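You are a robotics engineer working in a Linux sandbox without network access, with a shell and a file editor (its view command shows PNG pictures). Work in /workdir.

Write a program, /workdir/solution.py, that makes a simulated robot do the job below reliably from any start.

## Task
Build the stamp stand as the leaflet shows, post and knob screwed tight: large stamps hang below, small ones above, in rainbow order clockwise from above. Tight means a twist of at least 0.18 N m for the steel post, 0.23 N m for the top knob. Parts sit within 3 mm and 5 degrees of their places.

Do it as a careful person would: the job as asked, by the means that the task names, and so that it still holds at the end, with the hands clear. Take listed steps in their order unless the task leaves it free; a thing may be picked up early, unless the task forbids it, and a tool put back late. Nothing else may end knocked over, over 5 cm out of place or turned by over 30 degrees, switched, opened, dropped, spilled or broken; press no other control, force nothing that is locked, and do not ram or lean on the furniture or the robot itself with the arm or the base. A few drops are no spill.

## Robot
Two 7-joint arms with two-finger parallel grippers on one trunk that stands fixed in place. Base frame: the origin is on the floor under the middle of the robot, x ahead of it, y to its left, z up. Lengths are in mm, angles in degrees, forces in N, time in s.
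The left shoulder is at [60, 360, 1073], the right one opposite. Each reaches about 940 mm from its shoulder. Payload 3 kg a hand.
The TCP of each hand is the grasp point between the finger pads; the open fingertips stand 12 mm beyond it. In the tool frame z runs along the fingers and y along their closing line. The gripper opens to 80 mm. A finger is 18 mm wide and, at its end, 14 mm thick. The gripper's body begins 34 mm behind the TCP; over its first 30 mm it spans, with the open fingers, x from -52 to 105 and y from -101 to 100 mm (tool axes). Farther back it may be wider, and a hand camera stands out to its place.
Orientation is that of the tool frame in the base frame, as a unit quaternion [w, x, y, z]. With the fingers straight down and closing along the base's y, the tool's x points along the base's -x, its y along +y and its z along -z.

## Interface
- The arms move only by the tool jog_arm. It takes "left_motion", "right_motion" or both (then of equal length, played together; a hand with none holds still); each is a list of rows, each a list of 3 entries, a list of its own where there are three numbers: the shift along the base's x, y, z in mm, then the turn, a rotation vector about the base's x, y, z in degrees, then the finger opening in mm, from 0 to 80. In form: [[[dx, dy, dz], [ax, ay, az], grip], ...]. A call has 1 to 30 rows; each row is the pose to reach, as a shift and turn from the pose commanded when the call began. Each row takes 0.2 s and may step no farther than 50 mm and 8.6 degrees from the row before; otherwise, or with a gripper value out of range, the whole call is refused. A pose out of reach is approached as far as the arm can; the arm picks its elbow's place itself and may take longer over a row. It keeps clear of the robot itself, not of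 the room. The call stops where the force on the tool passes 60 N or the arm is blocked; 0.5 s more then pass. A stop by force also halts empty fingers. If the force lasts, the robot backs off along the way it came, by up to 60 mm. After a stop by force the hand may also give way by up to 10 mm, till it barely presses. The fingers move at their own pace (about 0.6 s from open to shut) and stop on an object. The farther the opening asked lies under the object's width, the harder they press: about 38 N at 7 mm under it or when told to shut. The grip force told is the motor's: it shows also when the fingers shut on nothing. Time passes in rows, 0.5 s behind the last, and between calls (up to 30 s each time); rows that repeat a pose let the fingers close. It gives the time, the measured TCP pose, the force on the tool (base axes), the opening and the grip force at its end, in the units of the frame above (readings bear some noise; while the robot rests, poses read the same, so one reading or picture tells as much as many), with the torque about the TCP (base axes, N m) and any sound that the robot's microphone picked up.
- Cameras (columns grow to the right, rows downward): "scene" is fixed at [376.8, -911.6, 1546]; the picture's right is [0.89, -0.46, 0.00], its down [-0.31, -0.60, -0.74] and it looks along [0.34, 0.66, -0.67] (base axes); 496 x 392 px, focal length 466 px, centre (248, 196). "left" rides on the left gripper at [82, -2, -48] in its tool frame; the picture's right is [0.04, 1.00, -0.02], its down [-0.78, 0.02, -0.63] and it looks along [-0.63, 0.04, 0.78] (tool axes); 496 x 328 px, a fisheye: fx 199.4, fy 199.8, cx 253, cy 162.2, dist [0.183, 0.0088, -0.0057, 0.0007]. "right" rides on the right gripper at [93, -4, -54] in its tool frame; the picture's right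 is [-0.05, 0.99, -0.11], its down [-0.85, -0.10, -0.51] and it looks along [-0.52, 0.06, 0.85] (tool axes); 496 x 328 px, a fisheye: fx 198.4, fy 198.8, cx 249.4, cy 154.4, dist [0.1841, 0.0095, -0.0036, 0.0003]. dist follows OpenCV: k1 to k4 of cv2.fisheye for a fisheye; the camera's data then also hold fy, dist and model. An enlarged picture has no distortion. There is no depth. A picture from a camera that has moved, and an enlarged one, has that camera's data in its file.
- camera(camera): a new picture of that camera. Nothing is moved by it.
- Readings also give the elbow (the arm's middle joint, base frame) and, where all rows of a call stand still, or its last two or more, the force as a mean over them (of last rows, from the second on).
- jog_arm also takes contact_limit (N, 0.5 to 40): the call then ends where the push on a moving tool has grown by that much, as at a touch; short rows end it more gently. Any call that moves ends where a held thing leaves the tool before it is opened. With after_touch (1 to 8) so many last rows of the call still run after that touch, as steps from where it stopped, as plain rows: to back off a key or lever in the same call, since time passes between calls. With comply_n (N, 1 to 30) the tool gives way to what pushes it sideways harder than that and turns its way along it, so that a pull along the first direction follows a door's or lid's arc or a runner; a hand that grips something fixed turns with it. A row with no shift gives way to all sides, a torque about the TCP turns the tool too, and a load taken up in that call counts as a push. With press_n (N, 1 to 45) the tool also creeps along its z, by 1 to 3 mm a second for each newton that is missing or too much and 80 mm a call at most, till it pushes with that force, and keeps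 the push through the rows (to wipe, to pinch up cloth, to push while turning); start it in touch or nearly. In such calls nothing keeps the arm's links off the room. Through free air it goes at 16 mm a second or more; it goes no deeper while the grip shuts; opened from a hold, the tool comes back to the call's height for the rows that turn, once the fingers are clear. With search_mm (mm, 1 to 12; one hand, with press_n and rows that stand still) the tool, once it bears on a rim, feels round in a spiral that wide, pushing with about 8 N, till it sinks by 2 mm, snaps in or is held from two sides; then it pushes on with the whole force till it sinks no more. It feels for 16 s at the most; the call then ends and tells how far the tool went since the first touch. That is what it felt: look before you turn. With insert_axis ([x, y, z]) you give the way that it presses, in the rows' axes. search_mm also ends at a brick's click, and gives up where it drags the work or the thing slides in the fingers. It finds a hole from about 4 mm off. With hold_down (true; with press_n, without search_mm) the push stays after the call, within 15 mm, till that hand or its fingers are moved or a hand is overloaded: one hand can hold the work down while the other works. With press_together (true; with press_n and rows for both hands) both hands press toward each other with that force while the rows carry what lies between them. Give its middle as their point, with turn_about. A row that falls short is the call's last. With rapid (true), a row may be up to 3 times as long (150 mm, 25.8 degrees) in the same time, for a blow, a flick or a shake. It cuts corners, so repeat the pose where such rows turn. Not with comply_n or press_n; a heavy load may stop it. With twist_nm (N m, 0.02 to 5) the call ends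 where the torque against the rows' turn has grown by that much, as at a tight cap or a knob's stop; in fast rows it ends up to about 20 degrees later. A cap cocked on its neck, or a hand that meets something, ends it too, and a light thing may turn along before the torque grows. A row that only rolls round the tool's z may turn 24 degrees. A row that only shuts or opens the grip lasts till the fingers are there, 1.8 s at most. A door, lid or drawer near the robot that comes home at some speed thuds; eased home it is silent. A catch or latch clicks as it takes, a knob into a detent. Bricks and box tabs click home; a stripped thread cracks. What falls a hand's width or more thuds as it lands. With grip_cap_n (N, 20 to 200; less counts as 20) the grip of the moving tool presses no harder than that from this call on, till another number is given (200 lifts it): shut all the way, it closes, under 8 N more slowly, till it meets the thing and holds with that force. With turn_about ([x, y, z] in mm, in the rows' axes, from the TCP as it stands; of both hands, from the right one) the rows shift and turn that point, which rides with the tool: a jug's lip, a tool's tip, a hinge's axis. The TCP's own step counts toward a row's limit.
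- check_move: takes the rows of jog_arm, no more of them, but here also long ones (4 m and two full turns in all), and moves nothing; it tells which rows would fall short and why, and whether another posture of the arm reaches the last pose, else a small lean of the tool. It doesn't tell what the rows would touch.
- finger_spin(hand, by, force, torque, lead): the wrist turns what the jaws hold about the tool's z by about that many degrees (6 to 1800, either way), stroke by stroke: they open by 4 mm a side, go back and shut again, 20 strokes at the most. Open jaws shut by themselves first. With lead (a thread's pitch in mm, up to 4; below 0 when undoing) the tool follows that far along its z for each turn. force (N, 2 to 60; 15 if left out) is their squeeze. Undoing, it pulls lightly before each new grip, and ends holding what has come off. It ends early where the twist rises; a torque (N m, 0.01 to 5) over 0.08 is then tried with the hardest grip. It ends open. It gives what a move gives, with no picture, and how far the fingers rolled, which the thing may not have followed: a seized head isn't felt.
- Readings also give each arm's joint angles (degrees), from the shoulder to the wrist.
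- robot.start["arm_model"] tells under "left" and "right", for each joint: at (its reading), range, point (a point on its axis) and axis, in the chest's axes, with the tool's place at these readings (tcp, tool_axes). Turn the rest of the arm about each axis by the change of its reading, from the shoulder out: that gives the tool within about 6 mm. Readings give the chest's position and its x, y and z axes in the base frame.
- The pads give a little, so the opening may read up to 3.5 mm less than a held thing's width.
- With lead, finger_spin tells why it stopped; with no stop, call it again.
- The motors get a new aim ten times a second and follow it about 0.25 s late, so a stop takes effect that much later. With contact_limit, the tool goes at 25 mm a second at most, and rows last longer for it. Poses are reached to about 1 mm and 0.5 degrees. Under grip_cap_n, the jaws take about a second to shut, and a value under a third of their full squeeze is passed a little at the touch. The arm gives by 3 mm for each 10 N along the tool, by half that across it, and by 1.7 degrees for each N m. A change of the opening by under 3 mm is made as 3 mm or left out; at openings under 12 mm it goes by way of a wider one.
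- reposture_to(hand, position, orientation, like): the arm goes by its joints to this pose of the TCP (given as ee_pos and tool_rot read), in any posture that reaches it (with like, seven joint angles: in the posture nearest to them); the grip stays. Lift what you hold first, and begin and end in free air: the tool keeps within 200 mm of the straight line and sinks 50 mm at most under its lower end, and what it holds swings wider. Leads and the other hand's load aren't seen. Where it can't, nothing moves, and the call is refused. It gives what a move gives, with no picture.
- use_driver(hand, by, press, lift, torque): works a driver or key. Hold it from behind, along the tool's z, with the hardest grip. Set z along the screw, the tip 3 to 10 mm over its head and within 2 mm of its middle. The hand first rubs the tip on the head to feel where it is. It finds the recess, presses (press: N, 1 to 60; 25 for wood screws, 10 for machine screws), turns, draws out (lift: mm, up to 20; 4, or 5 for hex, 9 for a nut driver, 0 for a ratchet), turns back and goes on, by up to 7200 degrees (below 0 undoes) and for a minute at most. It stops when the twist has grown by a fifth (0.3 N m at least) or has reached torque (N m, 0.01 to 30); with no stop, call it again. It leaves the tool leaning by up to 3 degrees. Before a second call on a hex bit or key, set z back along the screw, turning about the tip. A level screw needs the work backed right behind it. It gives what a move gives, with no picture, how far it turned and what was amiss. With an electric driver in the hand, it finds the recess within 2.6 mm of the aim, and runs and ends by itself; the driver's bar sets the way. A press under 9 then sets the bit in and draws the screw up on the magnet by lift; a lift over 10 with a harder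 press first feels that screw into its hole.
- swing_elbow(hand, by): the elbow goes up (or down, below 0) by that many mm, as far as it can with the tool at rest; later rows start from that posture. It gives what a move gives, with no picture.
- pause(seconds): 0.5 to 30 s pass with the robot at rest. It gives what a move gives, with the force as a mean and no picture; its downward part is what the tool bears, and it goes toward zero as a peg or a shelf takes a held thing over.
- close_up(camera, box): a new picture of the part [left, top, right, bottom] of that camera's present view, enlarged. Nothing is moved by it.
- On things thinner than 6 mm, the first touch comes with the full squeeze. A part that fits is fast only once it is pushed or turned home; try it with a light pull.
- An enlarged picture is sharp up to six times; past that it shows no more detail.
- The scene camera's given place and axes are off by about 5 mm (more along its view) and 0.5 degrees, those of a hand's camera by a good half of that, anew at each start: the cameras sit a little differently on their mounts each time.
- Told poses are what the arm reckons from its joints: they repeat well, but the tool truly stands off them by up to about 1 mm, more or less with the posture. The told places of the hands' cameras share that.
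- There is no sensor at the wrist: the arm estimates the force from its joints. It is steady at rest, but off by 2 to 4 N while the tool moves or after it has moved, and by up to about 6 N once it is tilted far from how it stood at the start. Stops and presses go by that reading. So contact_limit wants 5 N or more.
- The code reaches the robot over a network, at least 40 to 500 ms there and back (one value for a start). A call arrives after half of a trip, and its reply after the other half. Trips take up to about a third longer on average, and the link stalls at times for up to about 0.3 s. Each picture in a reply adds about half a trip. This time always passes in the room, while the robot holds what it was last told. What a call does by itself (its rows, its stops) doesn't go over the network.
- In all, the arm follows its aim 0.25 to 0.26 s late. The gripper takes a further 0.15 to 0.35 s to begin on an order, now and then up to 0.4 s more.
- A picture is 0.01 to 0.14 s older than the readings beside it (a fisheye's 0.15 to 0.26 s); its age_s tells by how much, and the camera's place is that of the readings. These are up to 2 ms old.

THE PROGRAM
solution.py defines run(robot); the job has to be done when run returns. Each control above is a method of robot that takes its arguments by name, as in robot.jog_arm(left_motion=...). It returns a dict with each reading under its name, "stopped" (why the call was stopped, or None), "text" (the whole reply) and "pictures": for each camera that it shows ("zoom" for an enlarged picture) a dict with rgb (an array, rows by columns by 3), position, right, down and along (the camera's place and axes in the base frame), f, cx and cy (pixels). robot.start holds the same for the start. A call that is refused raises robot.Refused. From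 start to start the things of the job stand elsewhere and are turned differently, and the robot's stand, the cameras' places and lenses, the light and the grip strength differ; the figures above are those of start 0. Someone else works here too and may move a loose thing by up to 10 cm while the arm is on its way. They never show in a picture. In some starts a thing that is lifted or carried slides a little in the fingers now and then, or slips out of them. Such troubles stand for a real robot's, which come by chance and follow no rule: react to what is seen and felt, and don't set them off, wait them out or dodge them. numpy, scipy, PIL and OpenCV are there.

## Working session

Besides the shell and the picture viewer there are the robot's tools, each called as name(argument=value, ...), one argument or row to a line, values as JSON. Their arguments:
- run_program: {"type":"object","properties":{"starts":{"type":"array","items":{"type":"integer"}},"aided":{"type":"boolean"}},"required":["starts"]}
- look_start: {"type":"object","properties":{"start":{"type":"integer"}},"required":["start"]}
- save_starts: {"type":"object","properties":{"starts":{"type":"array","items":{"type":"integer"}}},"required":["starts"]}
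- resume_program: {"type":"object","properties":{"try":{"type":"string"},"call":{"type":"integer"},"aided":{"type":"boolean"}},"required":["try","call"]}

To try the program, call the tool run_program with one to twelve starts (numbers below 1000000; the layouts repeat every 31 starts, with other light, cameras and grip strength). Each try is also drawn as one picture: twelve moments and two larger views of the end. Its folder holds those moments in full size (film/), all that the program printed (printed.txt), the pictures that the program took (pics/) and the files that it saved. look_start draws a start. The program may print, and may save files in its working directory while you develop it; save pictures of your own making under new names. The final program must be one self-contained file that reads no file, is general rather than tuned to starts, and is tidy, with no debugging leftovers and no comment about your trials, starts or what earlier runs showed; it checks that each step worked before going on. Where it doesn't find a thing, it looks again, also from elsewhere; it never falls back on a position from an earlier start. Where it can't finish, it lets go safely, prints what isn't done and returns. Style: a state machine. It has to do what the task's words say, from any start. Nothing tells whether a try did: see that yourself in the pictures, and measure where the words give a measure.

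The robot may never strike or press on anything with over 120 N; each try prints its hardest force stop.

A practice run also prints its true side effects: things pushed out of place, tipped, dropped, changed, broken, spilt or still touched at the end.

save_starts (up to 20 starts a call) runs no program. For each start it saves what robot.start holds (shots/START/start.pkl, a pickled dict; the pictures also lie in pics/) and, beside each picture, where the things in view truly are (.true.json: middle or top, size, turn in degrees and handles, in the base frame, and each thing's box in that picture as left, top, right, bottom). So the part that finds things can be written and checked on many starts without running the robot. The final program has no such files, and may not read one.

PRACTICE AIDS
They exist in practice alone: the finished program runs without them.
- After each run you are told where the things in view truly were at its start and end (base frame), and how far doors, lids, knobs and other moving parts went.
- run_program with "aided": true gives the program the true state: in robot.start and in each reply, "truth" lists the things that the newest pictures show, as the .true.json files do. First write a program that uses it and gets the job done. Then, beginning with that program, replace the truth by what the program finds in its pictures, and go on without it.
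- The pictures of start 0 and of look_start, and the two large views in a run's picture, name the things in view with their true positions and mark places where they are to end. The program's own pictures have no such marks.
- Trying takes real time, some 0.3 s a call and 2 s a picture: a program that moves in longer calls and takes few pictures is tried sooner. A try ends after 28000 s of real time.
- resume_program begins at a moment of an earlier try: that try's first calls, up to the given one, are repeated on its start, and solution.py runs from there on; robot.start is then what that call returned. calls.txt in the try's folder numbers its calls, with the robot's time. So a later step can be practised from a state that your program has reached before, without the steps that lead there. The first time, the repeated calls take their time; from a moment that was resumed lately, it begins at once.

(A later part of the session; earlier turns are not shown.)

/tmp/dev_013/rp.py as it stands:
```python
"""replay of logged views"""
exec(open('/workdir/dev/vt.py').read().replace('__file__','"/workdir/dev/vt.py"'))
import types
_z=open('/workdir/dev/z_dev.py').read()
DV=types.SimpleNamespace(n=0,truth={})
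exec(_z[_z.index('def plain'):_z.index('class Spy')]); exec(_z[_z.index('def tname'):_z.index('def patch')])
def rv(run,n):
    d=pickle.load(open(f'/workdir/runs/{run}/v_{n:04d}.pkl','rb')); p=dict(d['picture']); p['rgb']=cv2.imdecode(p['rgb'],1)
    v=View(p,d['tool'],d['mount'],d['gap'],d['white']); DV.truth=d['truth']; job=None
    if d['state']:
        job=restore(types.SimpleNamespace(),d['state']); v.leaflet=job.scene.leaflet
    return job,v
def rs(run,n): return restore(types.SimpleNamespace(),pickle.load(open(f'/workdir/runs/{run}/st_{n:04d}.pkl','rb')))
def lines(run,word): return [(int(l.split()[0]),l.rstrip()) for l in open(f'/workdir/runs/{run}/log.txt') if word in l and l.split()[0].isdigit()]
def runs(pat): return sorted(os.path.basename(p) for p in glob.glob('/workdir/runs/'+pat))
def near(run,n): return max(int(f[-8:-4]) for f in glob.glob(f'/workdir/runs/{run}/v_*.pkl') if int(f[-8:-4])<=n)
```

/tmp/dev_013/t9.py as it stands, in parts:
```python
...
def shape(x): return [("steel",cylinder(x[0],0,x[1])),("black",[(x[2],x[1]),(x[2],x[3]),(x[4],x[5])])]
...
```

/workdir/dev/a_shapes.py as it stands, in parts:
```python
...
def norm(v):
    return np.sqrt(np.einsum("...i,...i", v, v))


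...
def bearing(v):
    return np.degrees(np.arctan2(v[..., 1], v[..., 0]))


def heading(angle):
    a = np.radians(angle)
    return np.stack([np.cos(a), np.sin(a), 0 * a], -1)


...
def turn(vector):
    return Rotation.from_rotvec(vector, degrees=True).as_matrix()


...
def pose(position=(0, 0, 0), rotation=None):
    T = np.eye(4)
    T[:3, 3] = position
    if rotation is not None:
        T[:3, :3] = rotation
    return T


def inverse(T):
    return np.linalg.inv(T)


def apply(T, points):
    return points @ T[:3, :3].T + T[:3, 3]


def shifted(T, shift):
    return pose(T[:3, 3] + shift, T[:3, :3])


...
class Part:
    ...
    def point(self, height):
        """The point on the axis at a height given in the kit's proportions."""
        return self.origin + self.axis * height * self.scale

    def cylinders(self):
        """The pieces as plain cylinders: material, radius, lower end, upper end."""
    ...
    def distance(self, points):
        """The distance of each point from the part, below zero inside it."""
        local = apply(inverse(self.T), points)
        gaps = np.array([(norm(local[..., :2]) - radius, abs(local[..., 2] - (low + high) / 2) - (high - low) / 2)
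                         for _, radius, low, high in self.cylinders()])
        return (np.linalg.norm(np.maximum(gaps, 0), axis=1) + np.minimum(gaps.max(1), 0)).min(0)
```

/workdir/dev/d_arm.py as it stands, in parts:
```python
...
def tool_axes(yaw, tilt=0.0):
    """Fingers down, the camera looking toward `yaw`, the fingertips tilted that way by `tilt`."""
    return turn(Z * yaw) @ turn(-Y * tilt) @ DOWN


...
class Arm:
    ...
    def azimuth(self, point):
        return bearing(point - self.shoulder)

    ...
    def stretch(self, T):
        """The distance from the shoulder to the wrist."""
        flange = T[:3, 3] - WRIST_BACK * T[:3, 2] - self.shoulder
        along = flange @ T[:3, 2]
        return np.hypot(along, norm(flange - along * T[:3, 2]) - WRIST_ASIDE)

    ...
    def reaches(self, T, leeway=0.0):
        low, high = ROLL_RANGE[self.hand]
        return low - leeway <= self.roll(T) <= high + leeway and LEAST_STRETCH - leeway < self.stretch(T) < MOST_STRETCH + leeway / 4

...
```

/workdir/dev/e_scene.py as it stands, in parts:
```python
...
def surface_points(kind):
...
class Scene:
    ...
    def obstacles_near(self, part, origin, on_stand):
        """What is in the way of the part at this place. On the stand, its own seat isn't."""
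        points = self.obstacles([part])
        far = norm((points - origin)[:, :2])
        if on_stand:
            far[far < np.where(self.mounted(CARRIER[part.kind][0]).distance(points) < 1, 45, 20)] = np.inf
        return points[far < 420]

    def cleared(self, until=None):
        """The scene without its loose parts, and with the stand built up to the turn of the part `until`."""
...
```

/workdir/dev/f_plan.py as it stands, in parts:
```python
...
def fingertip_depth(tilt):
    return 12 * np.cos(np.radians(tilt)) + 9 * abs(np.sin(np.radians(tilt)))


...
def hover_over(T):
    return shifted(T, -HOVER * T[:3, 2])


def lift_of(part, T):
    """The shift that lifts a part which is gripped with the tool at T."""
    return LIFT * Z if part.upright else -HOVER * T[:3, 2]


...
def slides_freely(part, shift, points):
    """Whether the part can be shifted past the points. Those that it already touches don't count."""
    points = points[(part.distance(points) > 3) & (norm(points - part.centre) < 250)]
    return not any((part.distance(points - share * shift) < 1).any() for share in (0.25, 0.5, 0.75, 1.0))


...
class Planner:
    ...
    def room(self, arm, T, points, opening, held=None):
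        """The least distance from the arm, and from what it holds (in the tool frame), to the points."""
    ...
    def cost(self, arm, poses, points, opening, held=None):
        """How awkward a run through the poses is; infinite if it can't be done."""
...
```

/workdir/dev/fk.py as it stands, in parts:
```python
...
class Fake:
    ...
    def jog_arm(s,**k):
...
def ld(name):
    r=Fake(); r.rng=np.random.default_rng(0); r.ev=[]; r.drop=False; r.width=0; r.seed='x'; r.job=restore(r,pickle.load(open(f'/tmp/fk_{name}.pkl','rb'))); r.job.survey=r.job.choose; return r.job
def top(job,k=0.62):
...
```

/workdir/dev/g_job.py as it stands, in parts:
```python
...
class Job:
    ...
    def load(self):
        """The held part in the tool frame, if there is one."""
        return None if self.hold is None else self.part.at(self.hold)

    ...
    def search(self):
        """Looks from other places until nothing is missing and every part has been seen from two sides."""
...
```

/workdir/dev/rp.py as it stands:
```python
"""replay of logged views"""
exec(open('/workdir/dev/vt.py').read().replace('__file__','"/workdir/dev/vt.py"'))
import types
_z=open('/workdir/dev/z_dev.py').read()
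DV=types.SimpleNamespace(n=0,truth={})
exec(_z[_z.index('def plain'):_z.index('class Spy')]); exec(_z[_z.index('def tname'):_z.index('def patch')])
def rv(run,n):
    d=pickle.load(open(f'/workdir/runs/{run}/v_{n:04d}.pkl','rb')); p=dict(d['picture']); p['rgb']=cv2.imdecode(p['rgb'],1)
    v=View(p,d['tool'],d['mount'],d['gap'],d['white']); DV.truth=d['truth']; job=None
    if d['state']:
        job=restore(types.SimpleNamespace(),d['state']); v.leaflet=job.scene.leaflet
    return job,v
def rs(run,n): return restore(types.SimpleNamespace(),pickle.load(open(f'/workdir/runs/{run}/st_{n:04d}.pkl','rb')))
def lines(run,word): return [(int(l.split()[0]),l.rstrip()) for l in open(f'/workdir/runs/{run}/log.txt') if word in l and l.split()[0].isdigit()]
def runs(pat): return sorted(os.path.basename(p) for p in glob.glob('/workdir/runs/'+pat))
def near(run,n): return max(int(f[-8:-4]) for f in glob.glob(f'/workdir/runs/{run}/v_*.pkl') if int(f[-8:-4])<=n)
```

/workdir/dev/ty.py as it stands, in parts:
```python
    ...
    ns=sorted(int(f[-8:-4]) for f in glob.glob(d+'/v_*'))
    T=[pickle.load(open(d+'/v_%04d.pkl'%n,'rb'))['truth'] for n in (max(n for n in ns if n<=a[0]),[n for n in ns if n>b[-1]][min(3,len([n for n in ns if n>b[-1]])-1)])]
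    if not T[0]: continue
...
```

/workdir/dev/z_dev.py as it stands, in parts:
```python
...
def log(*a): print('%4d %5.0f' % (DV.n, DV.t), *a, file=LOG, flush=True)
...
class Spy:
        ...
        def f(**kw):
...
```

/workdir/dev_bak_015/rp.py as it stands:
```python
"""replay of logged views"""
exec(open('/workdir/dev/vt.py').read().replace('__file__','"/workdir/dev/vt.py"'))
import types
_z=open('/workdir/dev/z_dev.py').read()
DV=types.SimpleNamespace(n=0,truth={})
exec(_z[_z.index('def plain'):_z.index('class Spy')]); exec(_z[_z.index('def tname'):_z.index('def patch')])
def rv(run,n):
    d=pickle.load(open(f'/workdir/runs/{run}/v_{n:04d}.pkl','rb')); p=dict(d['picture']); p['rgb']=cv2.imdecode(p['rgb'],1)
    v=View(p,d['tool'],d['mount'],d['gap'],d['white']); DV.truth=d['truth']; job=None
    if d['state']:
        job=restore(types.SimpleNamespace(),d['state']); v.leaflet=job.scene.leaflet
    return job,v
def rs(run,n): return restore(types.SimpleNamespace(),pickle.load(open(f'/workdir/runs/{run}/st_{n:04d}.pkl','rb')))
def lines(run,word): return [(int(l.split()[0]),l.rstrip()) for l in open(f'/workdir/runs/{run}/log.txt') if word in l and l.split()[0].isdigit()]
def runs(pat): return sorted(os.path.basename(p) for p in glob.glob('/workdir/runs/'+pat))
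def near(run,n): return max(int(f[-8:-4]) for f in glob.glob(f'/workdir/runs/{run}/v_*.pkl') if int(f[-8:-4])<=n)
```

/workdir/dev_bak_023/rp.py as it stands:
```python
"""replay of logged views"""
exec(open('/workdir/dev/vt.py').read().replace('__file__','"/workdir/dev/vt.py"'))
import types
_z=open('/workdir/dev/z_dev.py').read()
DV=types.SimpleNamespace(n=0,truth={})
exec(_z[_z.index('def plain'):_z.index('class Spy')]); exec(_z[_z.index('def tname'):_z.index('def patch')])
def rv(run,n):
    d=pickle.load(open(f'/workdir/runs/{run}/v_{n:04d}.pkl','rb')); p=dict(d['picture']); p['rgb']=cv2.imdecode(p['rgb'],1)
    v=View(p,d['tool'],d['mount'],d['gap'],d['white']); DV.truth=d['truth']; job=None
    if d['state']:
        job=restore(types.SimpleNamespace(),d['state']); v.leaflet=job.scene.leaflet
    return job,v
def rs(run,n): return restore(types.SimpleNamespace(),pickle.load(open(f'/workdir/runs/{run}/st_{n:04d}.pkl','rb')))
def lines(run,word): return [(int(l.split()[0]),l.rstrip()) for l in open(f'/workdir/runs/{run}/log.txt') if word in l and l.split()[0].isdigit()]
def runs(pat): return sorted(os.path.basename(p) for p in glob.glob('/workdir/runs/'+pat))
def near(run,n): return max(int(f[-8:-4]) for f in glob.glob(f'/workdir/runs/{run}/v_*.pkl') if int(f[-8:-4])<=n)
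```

```bash
cd /workdir/dev && W=150 ./lg 026_start75 480 600 a | sed 's/ q \[.*\]//'; echo; W=190 ./lg 025_start68 205 262 | head -50
```

```text
 485 0 grasps [(right,0,0),(right,10,0),(right,-12,1),(right,20,1),(right,-22,1),(right,-32,2),(left,20,3),(right,-42,3),(left,10,4),(left,-42,5),(lef
 487 956 . r 14 [652.5,-199.4,985.7] F [1.5,1.4,0.3] Mz 0.14 gap 39.6 0.0 
 489 957 stand small disc True 0.94 el 0.82 moved [ 1.4 -0.7 0.2] 0.1 err [ 0.7 -1. -0.1] tilt 0 yaw 170.0 dyaw 0.9
 490 960 . r 8 (cl 10) [653.8,-200.5,949.6] F [0.9,2.9,-1.1] Mz 0.08 gap 39.6 0.0 
 492 962 stand small disc True 0.98 el 0.72 moved [ 0. 0.1 -0. ] -0.1 err [ 0.7 -0.9 -0.2] tilt 0 yaw 170.0 dyaw 0.8
 493 964 . r 5 (cl 10) [653.8,-199.5,925.9] F [-0.9,2.3,0] Mz 0.08 gap 39.6 0.0 
 494 965 . r 1 [653.8,-199.5,926.1] F [0.8,2.2,-0.4] Mz 0.14 gap 25.6 60.9 
 494 965 angle -7.961184618675574
 495 967 . r 5 [653.8,-199.5,926.1] F [-0.3,1.7,-0.2] Mz -0.24 gap 25.6 61.0 
 496 969 . r 5 [653.7,-199.5,926.1] F [-0.7,1.5,0.4] Mz -0.19 gap 25.6 61.1 
 497 971 . r 5 [653.7,-199.5,926.1] F [-0.4,1.1,0.7] Mz -0.15 gap 25.6 60.7 
 498 972 . r 5 [653.7,-199.5,926.1] F [-0.9,1.8,0.3] Mz -0.19 gap 25.6 60.9 
 499 974 . r 1 [653.7,-199.5,926] F [-1.1,1.7,0.2] Mz 0.05 gap 38.5 0.1 
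 500 976 . r 7 [653.1,-199.2,986.1] F [-0.1,2.6,-0.8] Mz 0.06 gap 38.5 0.1 
 502 978 . r 3 [586.4,-217.7,1028.7] F [1.2,1.5,-1.1] Mz 0.16 gap 38.5 0.0 
 504 979 stand small disc True 0.96 el 0.74 moved [-0. 0.6 -0.2] 0.5 err [ 0.7 -0.3 -0.4] tilt 0 yaw 178.0 dyaw 0.8
 504 979 lower -0.6 err [ 1.1 0.6 -0.2] tilt 0 yaw 179.0 dyaw 0.4
 504 979 [(stamp stand foot,-147),(large slotted disc,179),(steel post,57),(small slotted disc,178)]
 506 986 . r 24 [653.3,-199.4,1004.9] F [-1.6,1.1,-1.7] Mz -0.04 gap 41.4 0.0 
 508 987 stand small disc True 0.95 el 0.86 moved [-1.9 -0.5 0.5] 0.1 err [-1.2 -0.8 0.1] tilt 0 yaw 178.0 dyaw 0.9
 509 990 . r 8 (cl 10) [652.1,-199.1,968.9] F [-0.9,1.9,0.4] Mz 0.21 gap 41.4 0.1 
 511 992 stand small disc True 0.89 el 0.78 moved [ 0.2 -0.1 -0.1] -0.2 err [-1. -0.9 0. ] tilt 0 yaw 178.0 dyaw 0.7
 512 994 . r 5 (cl 10) [652.1,-200.4,945.1] F [0.5,2.4,-0.4] Mz 0.11 gap 41.4 0.1 
 513 996 . r 1 [652.3,-200.3,944.2] F [-0.3,1.7,-0.6] Mz 0.17 gap 27.7 61.2 
 513 996 TIGHTEN knob right
 514 997 . r 1 [652.3,-200.3,944.4] F [-0.3,2.1,-0.9] Mz 0.19 gap 41.8 0.1 
 515 998 . r 1 [652.3,-200.3,944.2] F [-0.1,2.4,-0.7] Mz 0.14 gap 41.8 0.1 
 516 999 . r 1 [651.5,-199.7,946.9] F [-0.3,1.4,-0.7] Mz 0.24 gap 41.8 0.1 
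 517 1001 . r 1 [652,-200.5,946.6] F [-0.2,0.5,-1.2] Mz 0.22 gap 27.4 60.6 
 518 1005 ! r 23 (twist_nm,0.33) [652,-200.2,946.6] F [-0.4,1.3,-0.8] Mz 0.05 gap 27.4 61.5 stopped in row 10: twist
 518 1005 stroke [30. 2. 6.] {twist_nm: 0.33} -> 10 True 
 518 1005 <bound method state.<locals>.new of <<run_path>.Job object at 0x7f012c9a2270>>
 518 1005 LET_GO knob right
 519 1006 . r 1 [652,-200.2,946.6] F [0.1,1.3,-1.7] Mz 0.08 gap 39.6 0.1 
 520 1008 . r 7 [652.6,-200.5,1006.6] F [-2,1.1,0.5] Mz 0.04 gap 39.6 0.1 
 520 1008 REMEASURE knob right
 522 1011 . r 10 [681.2,-263.4,1028.1] F [-0.4,2.1,-0.1] Mz 0.17 gap 39.6 0.1 
 524 1013 stand small disc True 0.97 el 0.73 moved [ 0.1 0.2 -0.3] -0.3 err [-0.9 -0.7 -0.3] tilt 0 yaw 178.0 dyaw 0.4
 524 1013 lower -1.1 err [-0.5 0. -0.1] tilt 0 yaw 179.0 dyaw 0.4
 524 1013 [(stamp stand foot,-147),(large slotted disc,179),(steel post,57),(small slotted disc,178)]
 524 1013 END cpu 3

 209 404 DELIVER large orange stamp right
 209 404 HANG large orange stamp right
 211 406 ! r 11 [900.3,-270.1,906.5] F [0.8,0.9,-0.2] Mz 0.16 gap 0.0 35.8 q [-24 63 41 73 -33 22 -14] stopped in row 5: the held thing left the tool
 211 406 TROUBLE Trouble(the right hand lost its hold)
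 211 406 RECOVER large orange stamp right
 211 406 LOST large orange stamp 0.83 False [ 900.9 -270.1 839.3] [-0. 0. 1.] err [-18.3 -43. 109.3] tilt 94 yaw -165.0
 214 409 placed large orange stamp False 0.00 off [178.7 152.6 54.8] 0.0 TRUE r +206.5 t -88.9 err [-18.3 -43. 109.3] tilt 94 yaw -165.0
 214 409 FOUND large orange stamp 0.23 True [ 927.4 -259.6 767.9] [-0.2 1. -0.1] err [ 1.6 2.4 -2.5] tilt 94 yaw -165.0
 214 409 CHOOSE large orange stamp right
 214 409 SEARCH large orange stamp right
 218 414 confirmed large orange stamp True err [ 1.6 2.4 -2.5] tilt 94 yaw -165.0
 218 414 CHOOSE large orange stamp right
 218 414 plan turn 60 (large red stamp,right,22,12,(1.3)) cpu 4.4
 218 414 MOVE_STAND large red stamp right
 222 423 stand large disc True 0.98 el 0.91 moved [ 0. 0.5 -0.2] 0.1 err [-0. 0.3 -0.8] tilt 0 yaw -110.0 dyaw -0.2
 225 427 stand large disc True 0.96 el 0.88 moved [-0.1 0.1 0.2] -0.0 err [-0.1 0.4 -0.6] tilt 0 yaw -110.0 dyaw -0.2
 231 436 stroke [60. 8. 0.] {} -> 59 False 
 235 444 REMEASURE post right
 239 446 stand large disc True 0.98 el 0.72 moved [-0.6 -0.1 -0.2] 0.8 err [-0.9 -0.3 -0.8] tilt 0 yaw -110.0 dyaw -0.5
 239 446 CHOOSE post right
 239 446 plan turn 60 (large red stamp,right,22,12,(1.3)) cpu 4.1
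 239 446 MOVE_STAND large red stamp right
 243 457 stand large disc True 0.98 el 0.91 moved [-0. 0.5 0.2] -0.0 err [-1. 0.2 -0.6] tilt 0 yaw -110.0 dyaw -0.5
 246 461 stand large disc True 0.96 el 0.88 moved [-0. 0.1 0.1] 0.1 err [-1. 0.3 -0.5] tilt 0 yaw -110.0 dyaw -0.5
 252 470 stroke [60. 8. 0.] {} -> 60 False 
 255 476 REMEASURE post right
 259 479 stand large disc True 0.98 el 0.73 moved [-0.3 -0.5 -0.2] 0.1 err [-0.1 0.3 -0.7] tilt 0 yaw -170.0 dyaw -0.4
 259 479 CHOOSE post right
 259 479 plan turn 0 (large red stamp,right,22,12,(1.3)) cpu 0.3
 259 479 FETCH large red stamp right
```

```bash
cd /workdir/dev && W=190 ./lg 025_start68 304 335 | head -24; cat > /tmp/t.py <<'EOF'
import sys; sys.argv=['x']; __name__='x'
exec(open('/workdir/dev/fk.py').read())
import shutil; shutil.copy(sorted(glob.glob('/workdir/runs/025_start68/st_04*'))[3],'/tmp/fk_k68.pkl')
job=ld('k68'); sc=job.scene
p=next(p for p in sc.loose if not p.upright); print(p,p.origin,p.axis,apply(inverse(sc.leaflet),np.array([p.origin,p.point(61)])),bearing(sc.leaflet[:3,0]))
im=top(job); _,v=rv('025_start68',218); _,v2=rv('025_start68',near('025_start68',308))
a=cv2.resize(v.rgb.astype(np.uint8),(560,im.shape[0])); b=cv2.resize(v2.rgb.astype(np.uint8),(560,im.shape[0]))
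cv2.imwrite('/tmp/m.png',np.hstack([im,a,b])[...,::-1])
EOF
python3 /tmp/t.py
```

```text
 306 557 LOST large orange stamp 0.30 False [ 927.4 -259.6 767.9] [-0.2 1. -0.1] err [ 1.6 2.4 -2.5] tilt 94 yaw -165.0
 306 557 placed large orange stamp False 0.00 off [-101.4 294.9 -16.3] 0.0 TRUE r +207.1 t -89.9 err [ 1.6 2.4 -2.5] tilt 94 yaw -165.0
 308 560 placed large orange stamp False 0.00 off [-101.4 294.9 -16.3] 0.0 TRUE r +207.1 t -89.9 err [ 1.6 2.4 -2.5] tilt 94 yaw -165.0
 308 560 TROUBLE Trouble(things have moved near the large purple stamp)
 308 560 RECOVER large purple stamp right
 311 564 placed large orange stamp False 0.00 off [-101.4 294.9 -16.3] 0.0 TRUE r +207.1 t -89.9 err [ 1.6 2.4 -2.5] tilt 94 yaw -165.0
 311 564 CHOOSE large purple stamp right
 311 564 SEARCH large purple stamp right
 315 569 stand foot True 1.00 el 0.82 moved [0. 0. 0.] 0.0 err [-0.5 -0.2 -1.1] tilt 0 yaw -154.0
 315 569 placed large orange stamp False 0.04 off [-101.4 294.9 -16.3] 0.0 TRUE r +207.1 t -89.9 err [ 1.6 2.4 -2.5] tilt 94 yaw -165.0
 319 575 placed large orange stamp False 0.12 off [-101.4 294.9 -16.3] 0.0 TRUE r +207.1 t -89.9 err [ 1.6 2.4 -2.5] tilt 94 yaw -165.0
 319 575 FOUND large orange stamp 0.00 True [ 927.8 -260.1 767.9] [-0.2 1. -0.1] err [ 0.1 1.5 -2.5] tilt 94 yaw -165.0
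 323 580 stand foot True 1.00 el 0.85 moved [0. 0. 0.] 0.0 err [-0.5 -0.2 -1.1] tilt 0 yaw -154.0
 323 580 confirmed large orange stamp True err [ 0.1 1.5 -2.5] tilt 94 yaw -165.0
 323 580 CHOOSE large purple stamp right
 323 580 plan turn 0 (large purple stamp,right,45,0,(2.3)) cpu 0.1
 323 580 FETCH large purple stamp right
 330 589 LOST large orange stamp 0.35 False [ 927.8 -260.1 767.9] [-0.2 1. -0.1] err [ 0.1 1.5 -2.5] tilt 94 yaw -165.0
 330 589 placed large orange stamp False 0.00 off [-101.4 295.5 -16.3] 0.0 TRUE r +207.1 t -89.9 err [ 0.1 1.5 -2.5] tilt 94 yaw -165.0
 332 592 placed large orange stamp False 0.00 off [-101.4 295.5 -16.3] 0.0 TRUE r +207.1 t -89.9 err [ 0.1 1.5 -2.5] tilt 94 yaw -165.0
 332 592 TROUBLE Trouble(things have moved near the large purple stamp)
 332 592 RECOVER large purple stamp right
 335 596 placed large orange stamp False 0.00 off [-101.4 295.5 -16.3] 0.0 TRUE r +207.1 t -89.9 err [ 0.1 1.5 -2.5] tilt 94 yaw -165.0
 335 596 CHOOSE large purple stamp right
large orange stamp [ 926.66 -261.14  767.9 ] [-0.23  0.97 -0.12] [[  64.7  -244.92   19.21]
 [  61.14 -185.95   11.98]] 10.029368825608794
```

View /tmp/m.png

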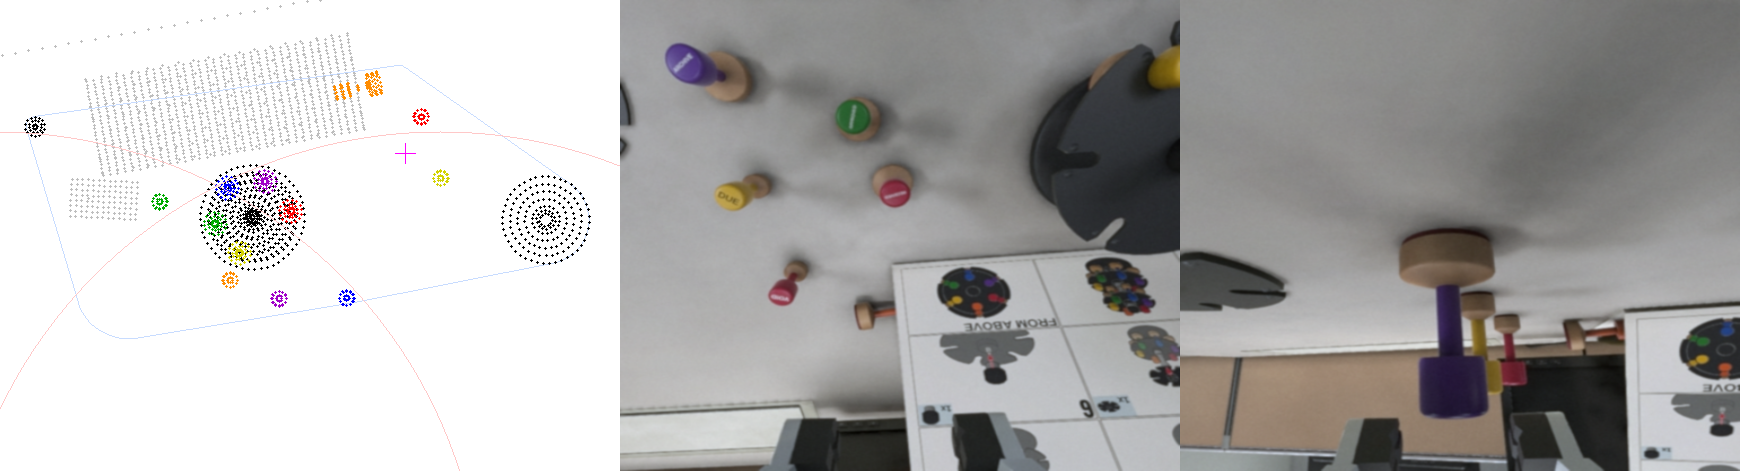

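```bash
cd /workdir/dev && cat > dr.py <<'EOF'
"""dr.py RUNPAT: drops and their outcome"""
import glob,sys,os,re,pickle,numpy as np
for d in sorted(glob.glob('/workdir/runs/'+sys.argv[1])):
    if not os.path.exists(d+'/log.txt'): continue
    L=open(d+'/log.txt').read().split('\n')
    for i,l in enumerate(L):
        if 'left the tool' in l and '!' in l[:18]:
            n=int(l.split()[0]); lost=next((x for x in L[i:i+5] if 'LOST' in x),'')
            m=re.search(r'LOST ([a-z ]+) \d.*?\[(.*?)\]',lost)
            if not m: continue
            ns=[k for k in sorted(int(f[-8:-4]) for f in glob.glob(d+'/v_*')) if k>n]
            if not ns: continue
            v=pickle.load(open(d+'/v_%04d.pkl'%ns[min(2,len(ns)-1)],'rb')); name={'post':'steel post'}.get(m[1],m[1].replace(' disc',' slotted disc')); t=v['truth'].get(name); p=np.array(m[2].split(),float)
            print(os.path.basename(d),n,m[1],'h %.0f'%(p[2]-v['state']['scene']['desk']),'at',p[:2].round(),t and 'went %.0f tilt %d'%(np.linalg.norm(p[:2]-t['centre'][:2]),t['tilt']),open(d+'/printed.txt').read()[:40].replace('\n',' '))
EOF
python3 dr.py '0[12]*'
cat > /tmp/t.py <<'EOF'
exec(open('/workdir/dev/rp.py').read())
run='025_start69'
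ims=[]
for n in (387,391,399,409,436,450):
    job,v=rv(run,near(run,n)); ims.append(cv2.resize(v.rgb.astype(np.uint8),(560,470)))
cv2.imwrite('/tmp/m.png',np.vstack([np.hstack(ims[:3]),np.hstack(ims[3:])])[...,::-1])
EOF
python3 /tmp/t.py
```

```text
012_start0 339 small orange stamp h 40 at [ 695. -251.] went 1 tilt 0 
012_start0 350 small orange stamp h 41 at [ 696. -250.] went 2 tilt 0 
012_start0 409 small orange stamp h 36 at [ 697. -253.] went 2 tilt 0 
012_start0 564 small orange stamp h 39 at [ 696. -252.] went 1 tilt 0 
012_start0 610 small orange stamp h 19 at [ 696. -252.] went 1 tilt 0 
013_start4 292 large orange stamp h 113 at [ 647. -453.] went 94 tilt 94 Giving up: the right arm didn't arrive (
013_start4 323 small purple stamp h 40 at [ 564. -420.] went 2 tilt 0 Giving up: the right arm didn't arrive (
013_start4 372 small purple stamp h 37 at [ 576. -420.] went 1 tilt 0 Giving up: the right arm didn't arrive (
013_start4 405 small purple stamp h 41 at [ 552. -481.] went 3 tilt 0 Giving up: the right arm didn't arrive (
013_start4 598 small blue stamp h 40 at [ 576. -408.] went 1 tilt 0 Giving up: the right arm didn't arrive (
013_start7 492 large purple stamp h 112 at [ 636. -322.] went 62 tilt 93 Giving up: the large purple stamp met so
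015_start0 218 large orange stamp h 49 at [ 760. -284.] went 72 tilt 96 The stamp stand is built. 
015_start0 402 small green stamp h 35 at [ 632. -233.] went 0 tilt 0 The stamp stand is built. 
015_start1 450 small red stamp h 112 at [ 676. -560.] went 79 tilt 91 The stamp stand is built. 
015_start12 297 small disc h 166 at [ 700. -638.] went 1 tilt 0 The stamp stand is built. 
015_start12 420 small yellow stamp h 40 at [ 519. -535.] went 66 tilt 90 The stamp stand is built. 
015_start12 614 small purple stamp h 51 at [ 530. -375.] went 41 tilt 90 The stamp stand is built. 
015_start15 75 large disc h 127 at [689.  -0.] went 60 tilt 6 Giving up: the large disc can't be gripp
015_start9 234 large purple stamp h 37 at [ 497. -174.] went 2 tilt 0 The stamp stand is built. 
023_start4 587 small blue stamp h 41 at [ 576. -360.] went 1 tilt 0 The stamp stand is built. 
023_start6 548 small purple stamp h 158 at [ 581. -101.] went 125 tilt 91 The stamp stand is built. 
023_start7 457 small blue stamp h 40 at [ 551. -177.] went 0 tilt 0 The stamp stand is built. 
023_start8 305 large orange stamp h 39 at [ 939. -387.] went 1 tilt 0 The stamp stand is built. 
024_start35 290 large orange stamp h 40 at [ 663. -466.] went 0 tilt 0 Giving up: the knob can't be gripped. No
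024_start35 331 large red stamp h 40 at [ 436. -339.] went 66 tilt 96 Giving up: the knob can't be gripped. No
024_start39 350 large red stamp h 37 at [ 633. -291.] went 1 tilt 0 The stamp stand is built. 
024_start62 191 large yellow stamp h 90 at [ 660. -290.] went 60 tilt 96 The stamp stand is built. 
025_start66 252 large orange stamp h 94 at [ 642. -446.] went 193 tilt 96 The stamp stand is built. 
025_start66 477 small green stamp h 112 at [ 444. -411.] went 65 tilt 91 The stamp stand is built. 
025_start67 548 small yellow stamp h 256 at [ 695. -129.] went 144 tilt 91 The stamp stand is built. 
025_start68 211 large orange stamp h 91 at [ 901. -270.] went 47 tilt 94 Giving up: the large orange stamp can't 
025_start69 384 knob h 199 at [539. -85.] None 
```

View /tmp/m.png

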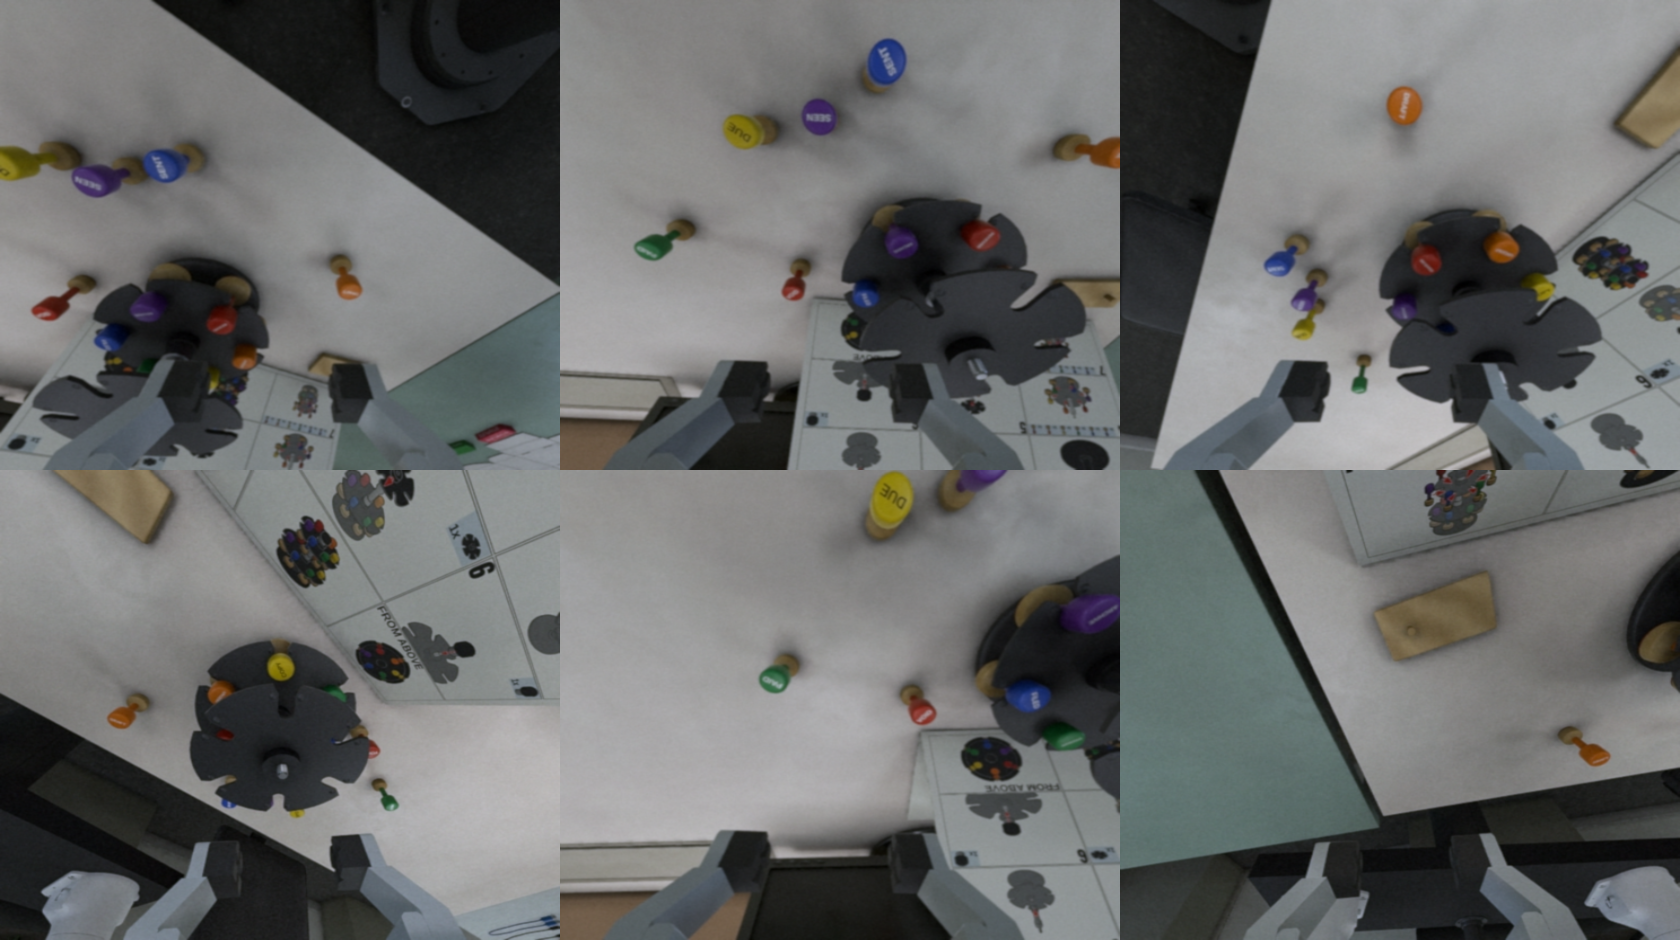

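```bash
cd /workdir && cat > solution.py <<'EOF'
import cv2, numpy as np
def run(robot):
    ims=[]
    def pic():
        robot.pause(seconds=0.5); ims.append(cv2.resize(robot.close_up(camera="right", box=[170,40,330,180])["pictures"]["zoom"]["rgb"],(400,350)))
    pic()
    robot.jog_arm(right_motion=[[[0,0,0],[0,0,0],40.9]]); pic()
    robot.jog_arm(right_motion=[[[0,0,10*k],[0,0,0],40.9] for k in range(1,7)]); pic()
    cv2.imwrite('strip.png',np.hstack(ims)[...,::-1])
EOF
```

```text
(no output)
```

resume_program(
  try="025_start45",
  call=87,
)

```text
start 45: the program ran to its end; ended at 137 s after 8 calls; force stops 0; side effects: none; picture: runs/027_start45/film.png
truly, at the start (base frame, mm): stamp stand foot middle [635.0, -51.0, 803.0], turned -67.0 degrees; large slotted disc middle [469.0, 134.0, 758.0], turned 179.0 degrees; large red stamp middle [542.0, -259.0, 785.0], turned -81.0 degrees; large orange stamp middle [848.0, -292.0, 785.0], turned 2.0 degrees; large yellow stamp middle [674.0, -191.0, 785.0], turned -176.0 degrees; large green stamp middle [562.0, -317.0, 785.0], turned -90.0 degrees; large blue stamp middle [466.0, -150.0, 785.0], turned -63.0 degrees; large purple stamp middle [689.0, -321.0, 785.0], turned -122.0 degrees; small slotted disc middle [694.0, -480.0, 758.0], turned -66.0 degrees; small red stamp middle [743.0, -272.0, 785.0], turned -85.0 degrees; small orange stamp middle [594.0, -488.0, 785.0], turned 104.0 degrees; small yellow stamp middle [617.0, -349.0, 785.0], turned 103.0 degrees; small green stamp middle [932.0, -327.0, 785.0], turned 110.0 degrees; small blue stamp middle [518.0, -378.0, 785.0], turned -130.0 degrees; small purple stamp middle [535.0, -195.0, 785.0], turned 26.0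 degrees; steel post middle [591.0, 168.0, 815.0], turned -6.0 degrees
truly, at the end (base frame, mm): stamp stand foot middle [635.0, -51.0, 803.0], turned -67.0 degrees; large slotted disc middle [469.0, 134.0, 758.0], turned 179.0 degrees; large red stamp middle [542.0, -259.0, 785.0], turned -81.0 degrees; large orange stamp middle [848.0, -292.0, 785.0], turned 2.0 degrees; large yellow stamp middle [674.0, -191.0, 785.0], turned -176.0 degrees; large green stamp middle [562.0, -317.0, 785.0], turned -90.0 degrees; large blue stamp middle [466.0, -150.0, 785.0], turned -63.0 degrees; large purple stamp middle [689.0, -321.0, 785.0], turned -122.0 degrees; small slotted disc middle [694.0, -480.0, 758.0], turned -66.0 degrees; small red stamp middle [743.0, -272.0, 785.0], turned -85.0 degrees; small orange stamp middle [594.0, -488.0, 785.0], turned 104.0 degrees; small yellow stamp middle [617.0, -349.0, 785.0], turned 103.0 degrees; small green stamp middle [932.0, -327.0, 785.0], turned 110.0 degrees; small blue stamp middle [518.0, -378.0, 785.0], turned -130.0 degrees; small purple stamp middle [535.0, -195.0, 785.0], turned 26.0 degrees; steel post middle [591.0, 168.0, 815.0], turned -6.0 degrees
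```

View /workdir/runs/027_start45/strip.png

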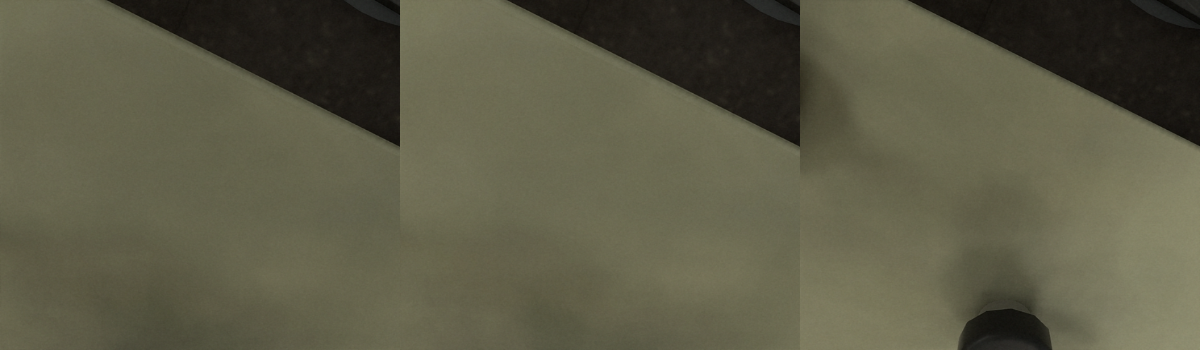

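```bash
cd /workdir && sed -n 86,92p runs/025_start45/calls.txt | cut -c1-250; cat > solution.py <<'EOF'
import cv2, numpy as np
def run(robot):
    ims=[]
    def pic():
        ims.append(cv2.resize(robot.close_up(camera="right", box=[170,120,330,260])["pictures"]["zoom"]["rgb"],(300,262)))
    pic()
    for i in range(3):
        robot.jog_arm(right_motion=[[[0,0,10*k],[0,0,0],40.9] for k in range(1,3)]); pic()
    cv2.imwrite('strip.png',np.hstack(ims)[...,::-1])
EOF
```

```text
86 127.1 s jog_arm
87 128.8 s jog_arm
88 130.2 s jog_arm
89 132.1 s jog_arm
90 133.3 s pause
91 133.4 s close_up
92 135.5 s pause
```

resume_program(
  try="025_start45",
  call=88,
)

```text
start 45: the program ran to its end; ended at 135 s after 7 calls; force stops 0; side effects: none; picture: runs/028_start45/film.png
truly, at the start (base frame, mm): stamp stand foot middle [635.0, -51.0, 803.0], turned -67.0 degrees; large slotted disc middle [469.0, 134.0, 758.0], turned 179.0 degrees; large red stamp middle [542.0, -259.0, 785.0], turned -81.0 degrees; large orange stamp middle [848.0, -292.0, 785.0], turned 2.0 degrees; large yellow stamp middle [674.0, -191.0, 785.0], turned -176.0 degrees; large green stamp middle [562.0, -317.0, 785.0], turned -90.0 degrees; large blue stamp middle [466.0, -150.0, 785.0], turned -63.0 degrees; large purple stamp middle [689.0, -321.0, 785.0], turned -122.0 degrees; small slotted disc middle [694.0, -480.0, 758.0], turned -66.0 degrees; small red stamp middle [743.0, -272.0, 785.0], turned -85.0 degrees; small orange stamp middle [594.0, -488.0, 785.0], turned 104.0 degrees; small yellow stamp middle [617.0, -349.0, 785.0], turned 103.0 degrees; small green stamp middle [932.0, -327.0, 785.0], turned 110.0 degrees; small blue stamp middle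 [518.0, -378.0, 785.0], turned -130.0 degrees; small purple stamp middle [535.0, -195.0, 785.0], turned 26.0 degrees; steel post middle [591.0, 168.0, 815.0], turned -6.0 degrees
truly, at the end (base frame, mm): stamp stand foot middle [635.0, -51.0, 803.0], turned -67.0 degrees; large slotted disc middle [469.0, 134.0, 758.0], turned 179.0 degrees; large red stamp middle [542.0, -259.0, 785.0], turned -81.0 degrees; large orange stamp middle [848.0, -292.0, 785.0], turned 2.0 degrees; large yellow stamp middle [674.0, -191.0, 785.0], turned -176.0 degrees; large green stamp middle [562.0, -317.0, 785.0], turned -90.0 degrees; large blue stamp middle [466.0, -150.0, 785.0], turned -63.0 degrees; large purple stamp middle [689.0, -321.0, 785.0], turned -122.0 degrees; small slotted disc middle [694.0, -480.0, 758.0], turned -66.0 degrees; small red stamp middle [743.0, -272.0, 785.0], turned -85.0 degrees; small orange stamp middle [594.0, -488.0, 785.0], turned 104.0 degrees; small yellow stamp middle [617.0, -349.0, 785.0], turned 103.0 degrees; small green stamp middle [932.0, -327.0, 785.0], turned 110.0 degrees; small blue stamp middle [518.0, -378.0, 785.0], turned -130.0 degrees; small purple stamp middle [535.0, -195.0, 785.0], turned 26.0 degrees; steel post middle [591.0, 168.0, 815.0], turned -6.0 degrees
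```

View /workdir/runs/028_start45/strip.png

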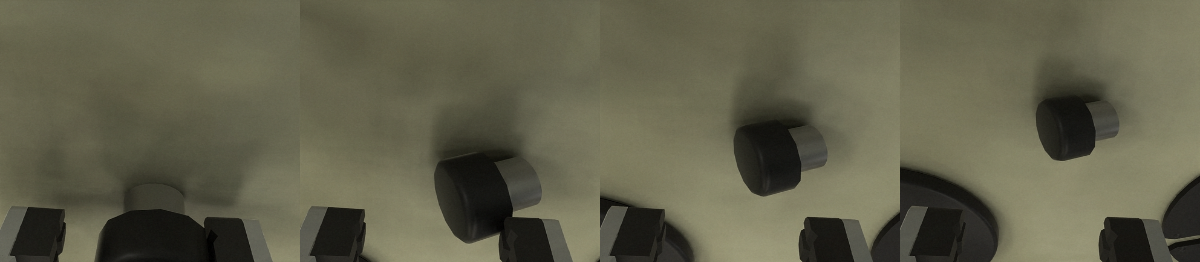

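```bash
cd /workdir/dev && ls /tmp/fk_k* ; ls ../runs | tail -3; cat > /tmp/t.py <<'EOF'
import sys; sys.argv=['x']; __name__='x'
exec(open('/workdir/dev/fk.py').read())
for name in ('k68','k35'):
    job=ld(name); sc=job.scene; pl=job.planner
    p=next(p for p in sc.loose if not p.upright); pts=sc.cleared().obstacles_near(p,p.origin,False); own=apply(p.T,surface_points(p.kind)*p.scale); allp=np.concatenate([pts,own])
    res=collections.defaultdict(list); t0=time.time()
    for d in range(0,360,30):
      if not slides_freely(p,50*heading(d),pts): res[d].append('blocked')
      for pi,(_,r,lo,hi) in enumerate(p.cylinders()):
        c=p.origin+p.axis*(lo+hi)/2
        tip=next(q for s in range(0,80,2) for q in [c-s*heading(d)] if p.distance(q)>14); tip[2]=sc.desk+12
        for arm in job.arms:
          for tilt,az,roll,op in itertools.product((0,20,35,50),(-60,-30,0,30,60),range(0,360,30),(0,80)):
            R=tool_axes(arm.azimuth(c)+az,tilt)@turn(Z*roll)
            side=-np.sign(R[2,1]+1e-9)*(op>0)
            T=pose(tip-R@np.array([0,side*(op/2+7),9]),R)
            if np.isfinite(pl.cost(arm,[hover_over(T),T],allp,op)) and np.isfinite(pl.cost(arm,[shifted(T,50*heading(d))],pts,op)): res[d].append((pi,arm.hand[0],tilt,az,roll,op))
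    print(name,time.time()-t0)
    for d,r in res.items(): print('  ',d,len(r),r[:5])
EOF
python3 /tmp/t.py
```

```text
/tmp/fk_k35.pkl
/tmp/fk_k68.pkl
026_start75
027_start45
028_start45
k68 2.8281984329223633
   0 1 ['blocked']
   30 1 ['blocked']
   60 1 ['blocked']
   90 1 ['blocked']
   120 1 ['blocked']
   150 1 ['blocked']
   180 1 ['blocked']
   210 1 ['blocked']
   240 1 ['blocked']
   270 1 ['blocked']
   300 1 ['blocked']
   330 1 ['blocked']
k35 6.952155351638794
   210 1 ['blocked']
   240 1 ['blocked']
   270 1 ['blocked']
   300 1 ['blocked']
```

```bash
cd /workdir/dev && cat > /tmp/t.py <<'EOF'
import sys; sys.argv=['x']; __name__='x'
exec(open('/workdir/dev/fk.py').read())
for name in ('k68','k35'):
    job=ld(name); sc=job.scene; pl=job.planner
    p=next(p for p in sc.loose if not p.upright); pts=sc.cleared().obstacles_near(p,p.origin,False); own=apply(p.T,surface_points(p.kind)*p.scale); allp=np.concatenate([pts,own])
    res=[]; t0=time.time()
    for pi,(_,r,lo,hi) in enumerate(p.cylinders()):
        c=p.origin+p.axis*(lo+hi)/2
        for arm in job.arms:
          for tilt,skew in itertools.product((-66,-58,-48,-35,-20,0,15,30,45,55,62),range(0,360,7)):
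            q=c.copy(); q[2]=max(q[2],sc.desk+2+fingertip_depth(tilt))
            T=pose(q,tool_axes(bearing(p.axis)+skew,tilt))
            if arm.reaches(T): res.append((round(min(pl.room(arm,U,allp,2*r+24) for U in (T,hover_over(T))),1),pi,arm.hand[0],tilt,skew,round(arm.stretch(T)),slides_freely(p,lift_of(p,T),pts)))
    print(name,time.time()-t0,sorted(res)[::-1][:8])
EOF
python3 /tmp/t.py | sed 's/np.float64//g'
```

```text
k68 0.3868982791900635 [((0.0), 2, 'r', -48, 70, 696, False), ((0.0), 1, 'r', -48, 77, 697, False), ((0.0), 1, 'r', -48, 70, 697, False), ((0.0), 1, 'r', -48, 63, 699, False), ((0.0), 1, 'r', -48, 56, 702, False), ((0.0), 0, 'r', -35, 84, 706, False), ((0.0), 0, 'r', -35, 77, 706, False), ((0.0), 0, 'r', -35, 70, 708, False)]
k35 1.07794189453125 [((0.0), 1, 'r', 15, 231, 700, True), ((0.0), 1, 'r', 15, 224, 696, True), ((0.0), 1, 'r', 15, 217, 692, True), ((0.0), 1, 'r', 15, 210, 688, True), ((0.0), 1, 'r', 15, 203, 685, True), ((0.0), 1, 'r', 15, 196, 683, True), ((0.0), 1, 'r', 15, 189, 681, True), ((0.0), 1, 'r', 15, 182, 680, True)]
```

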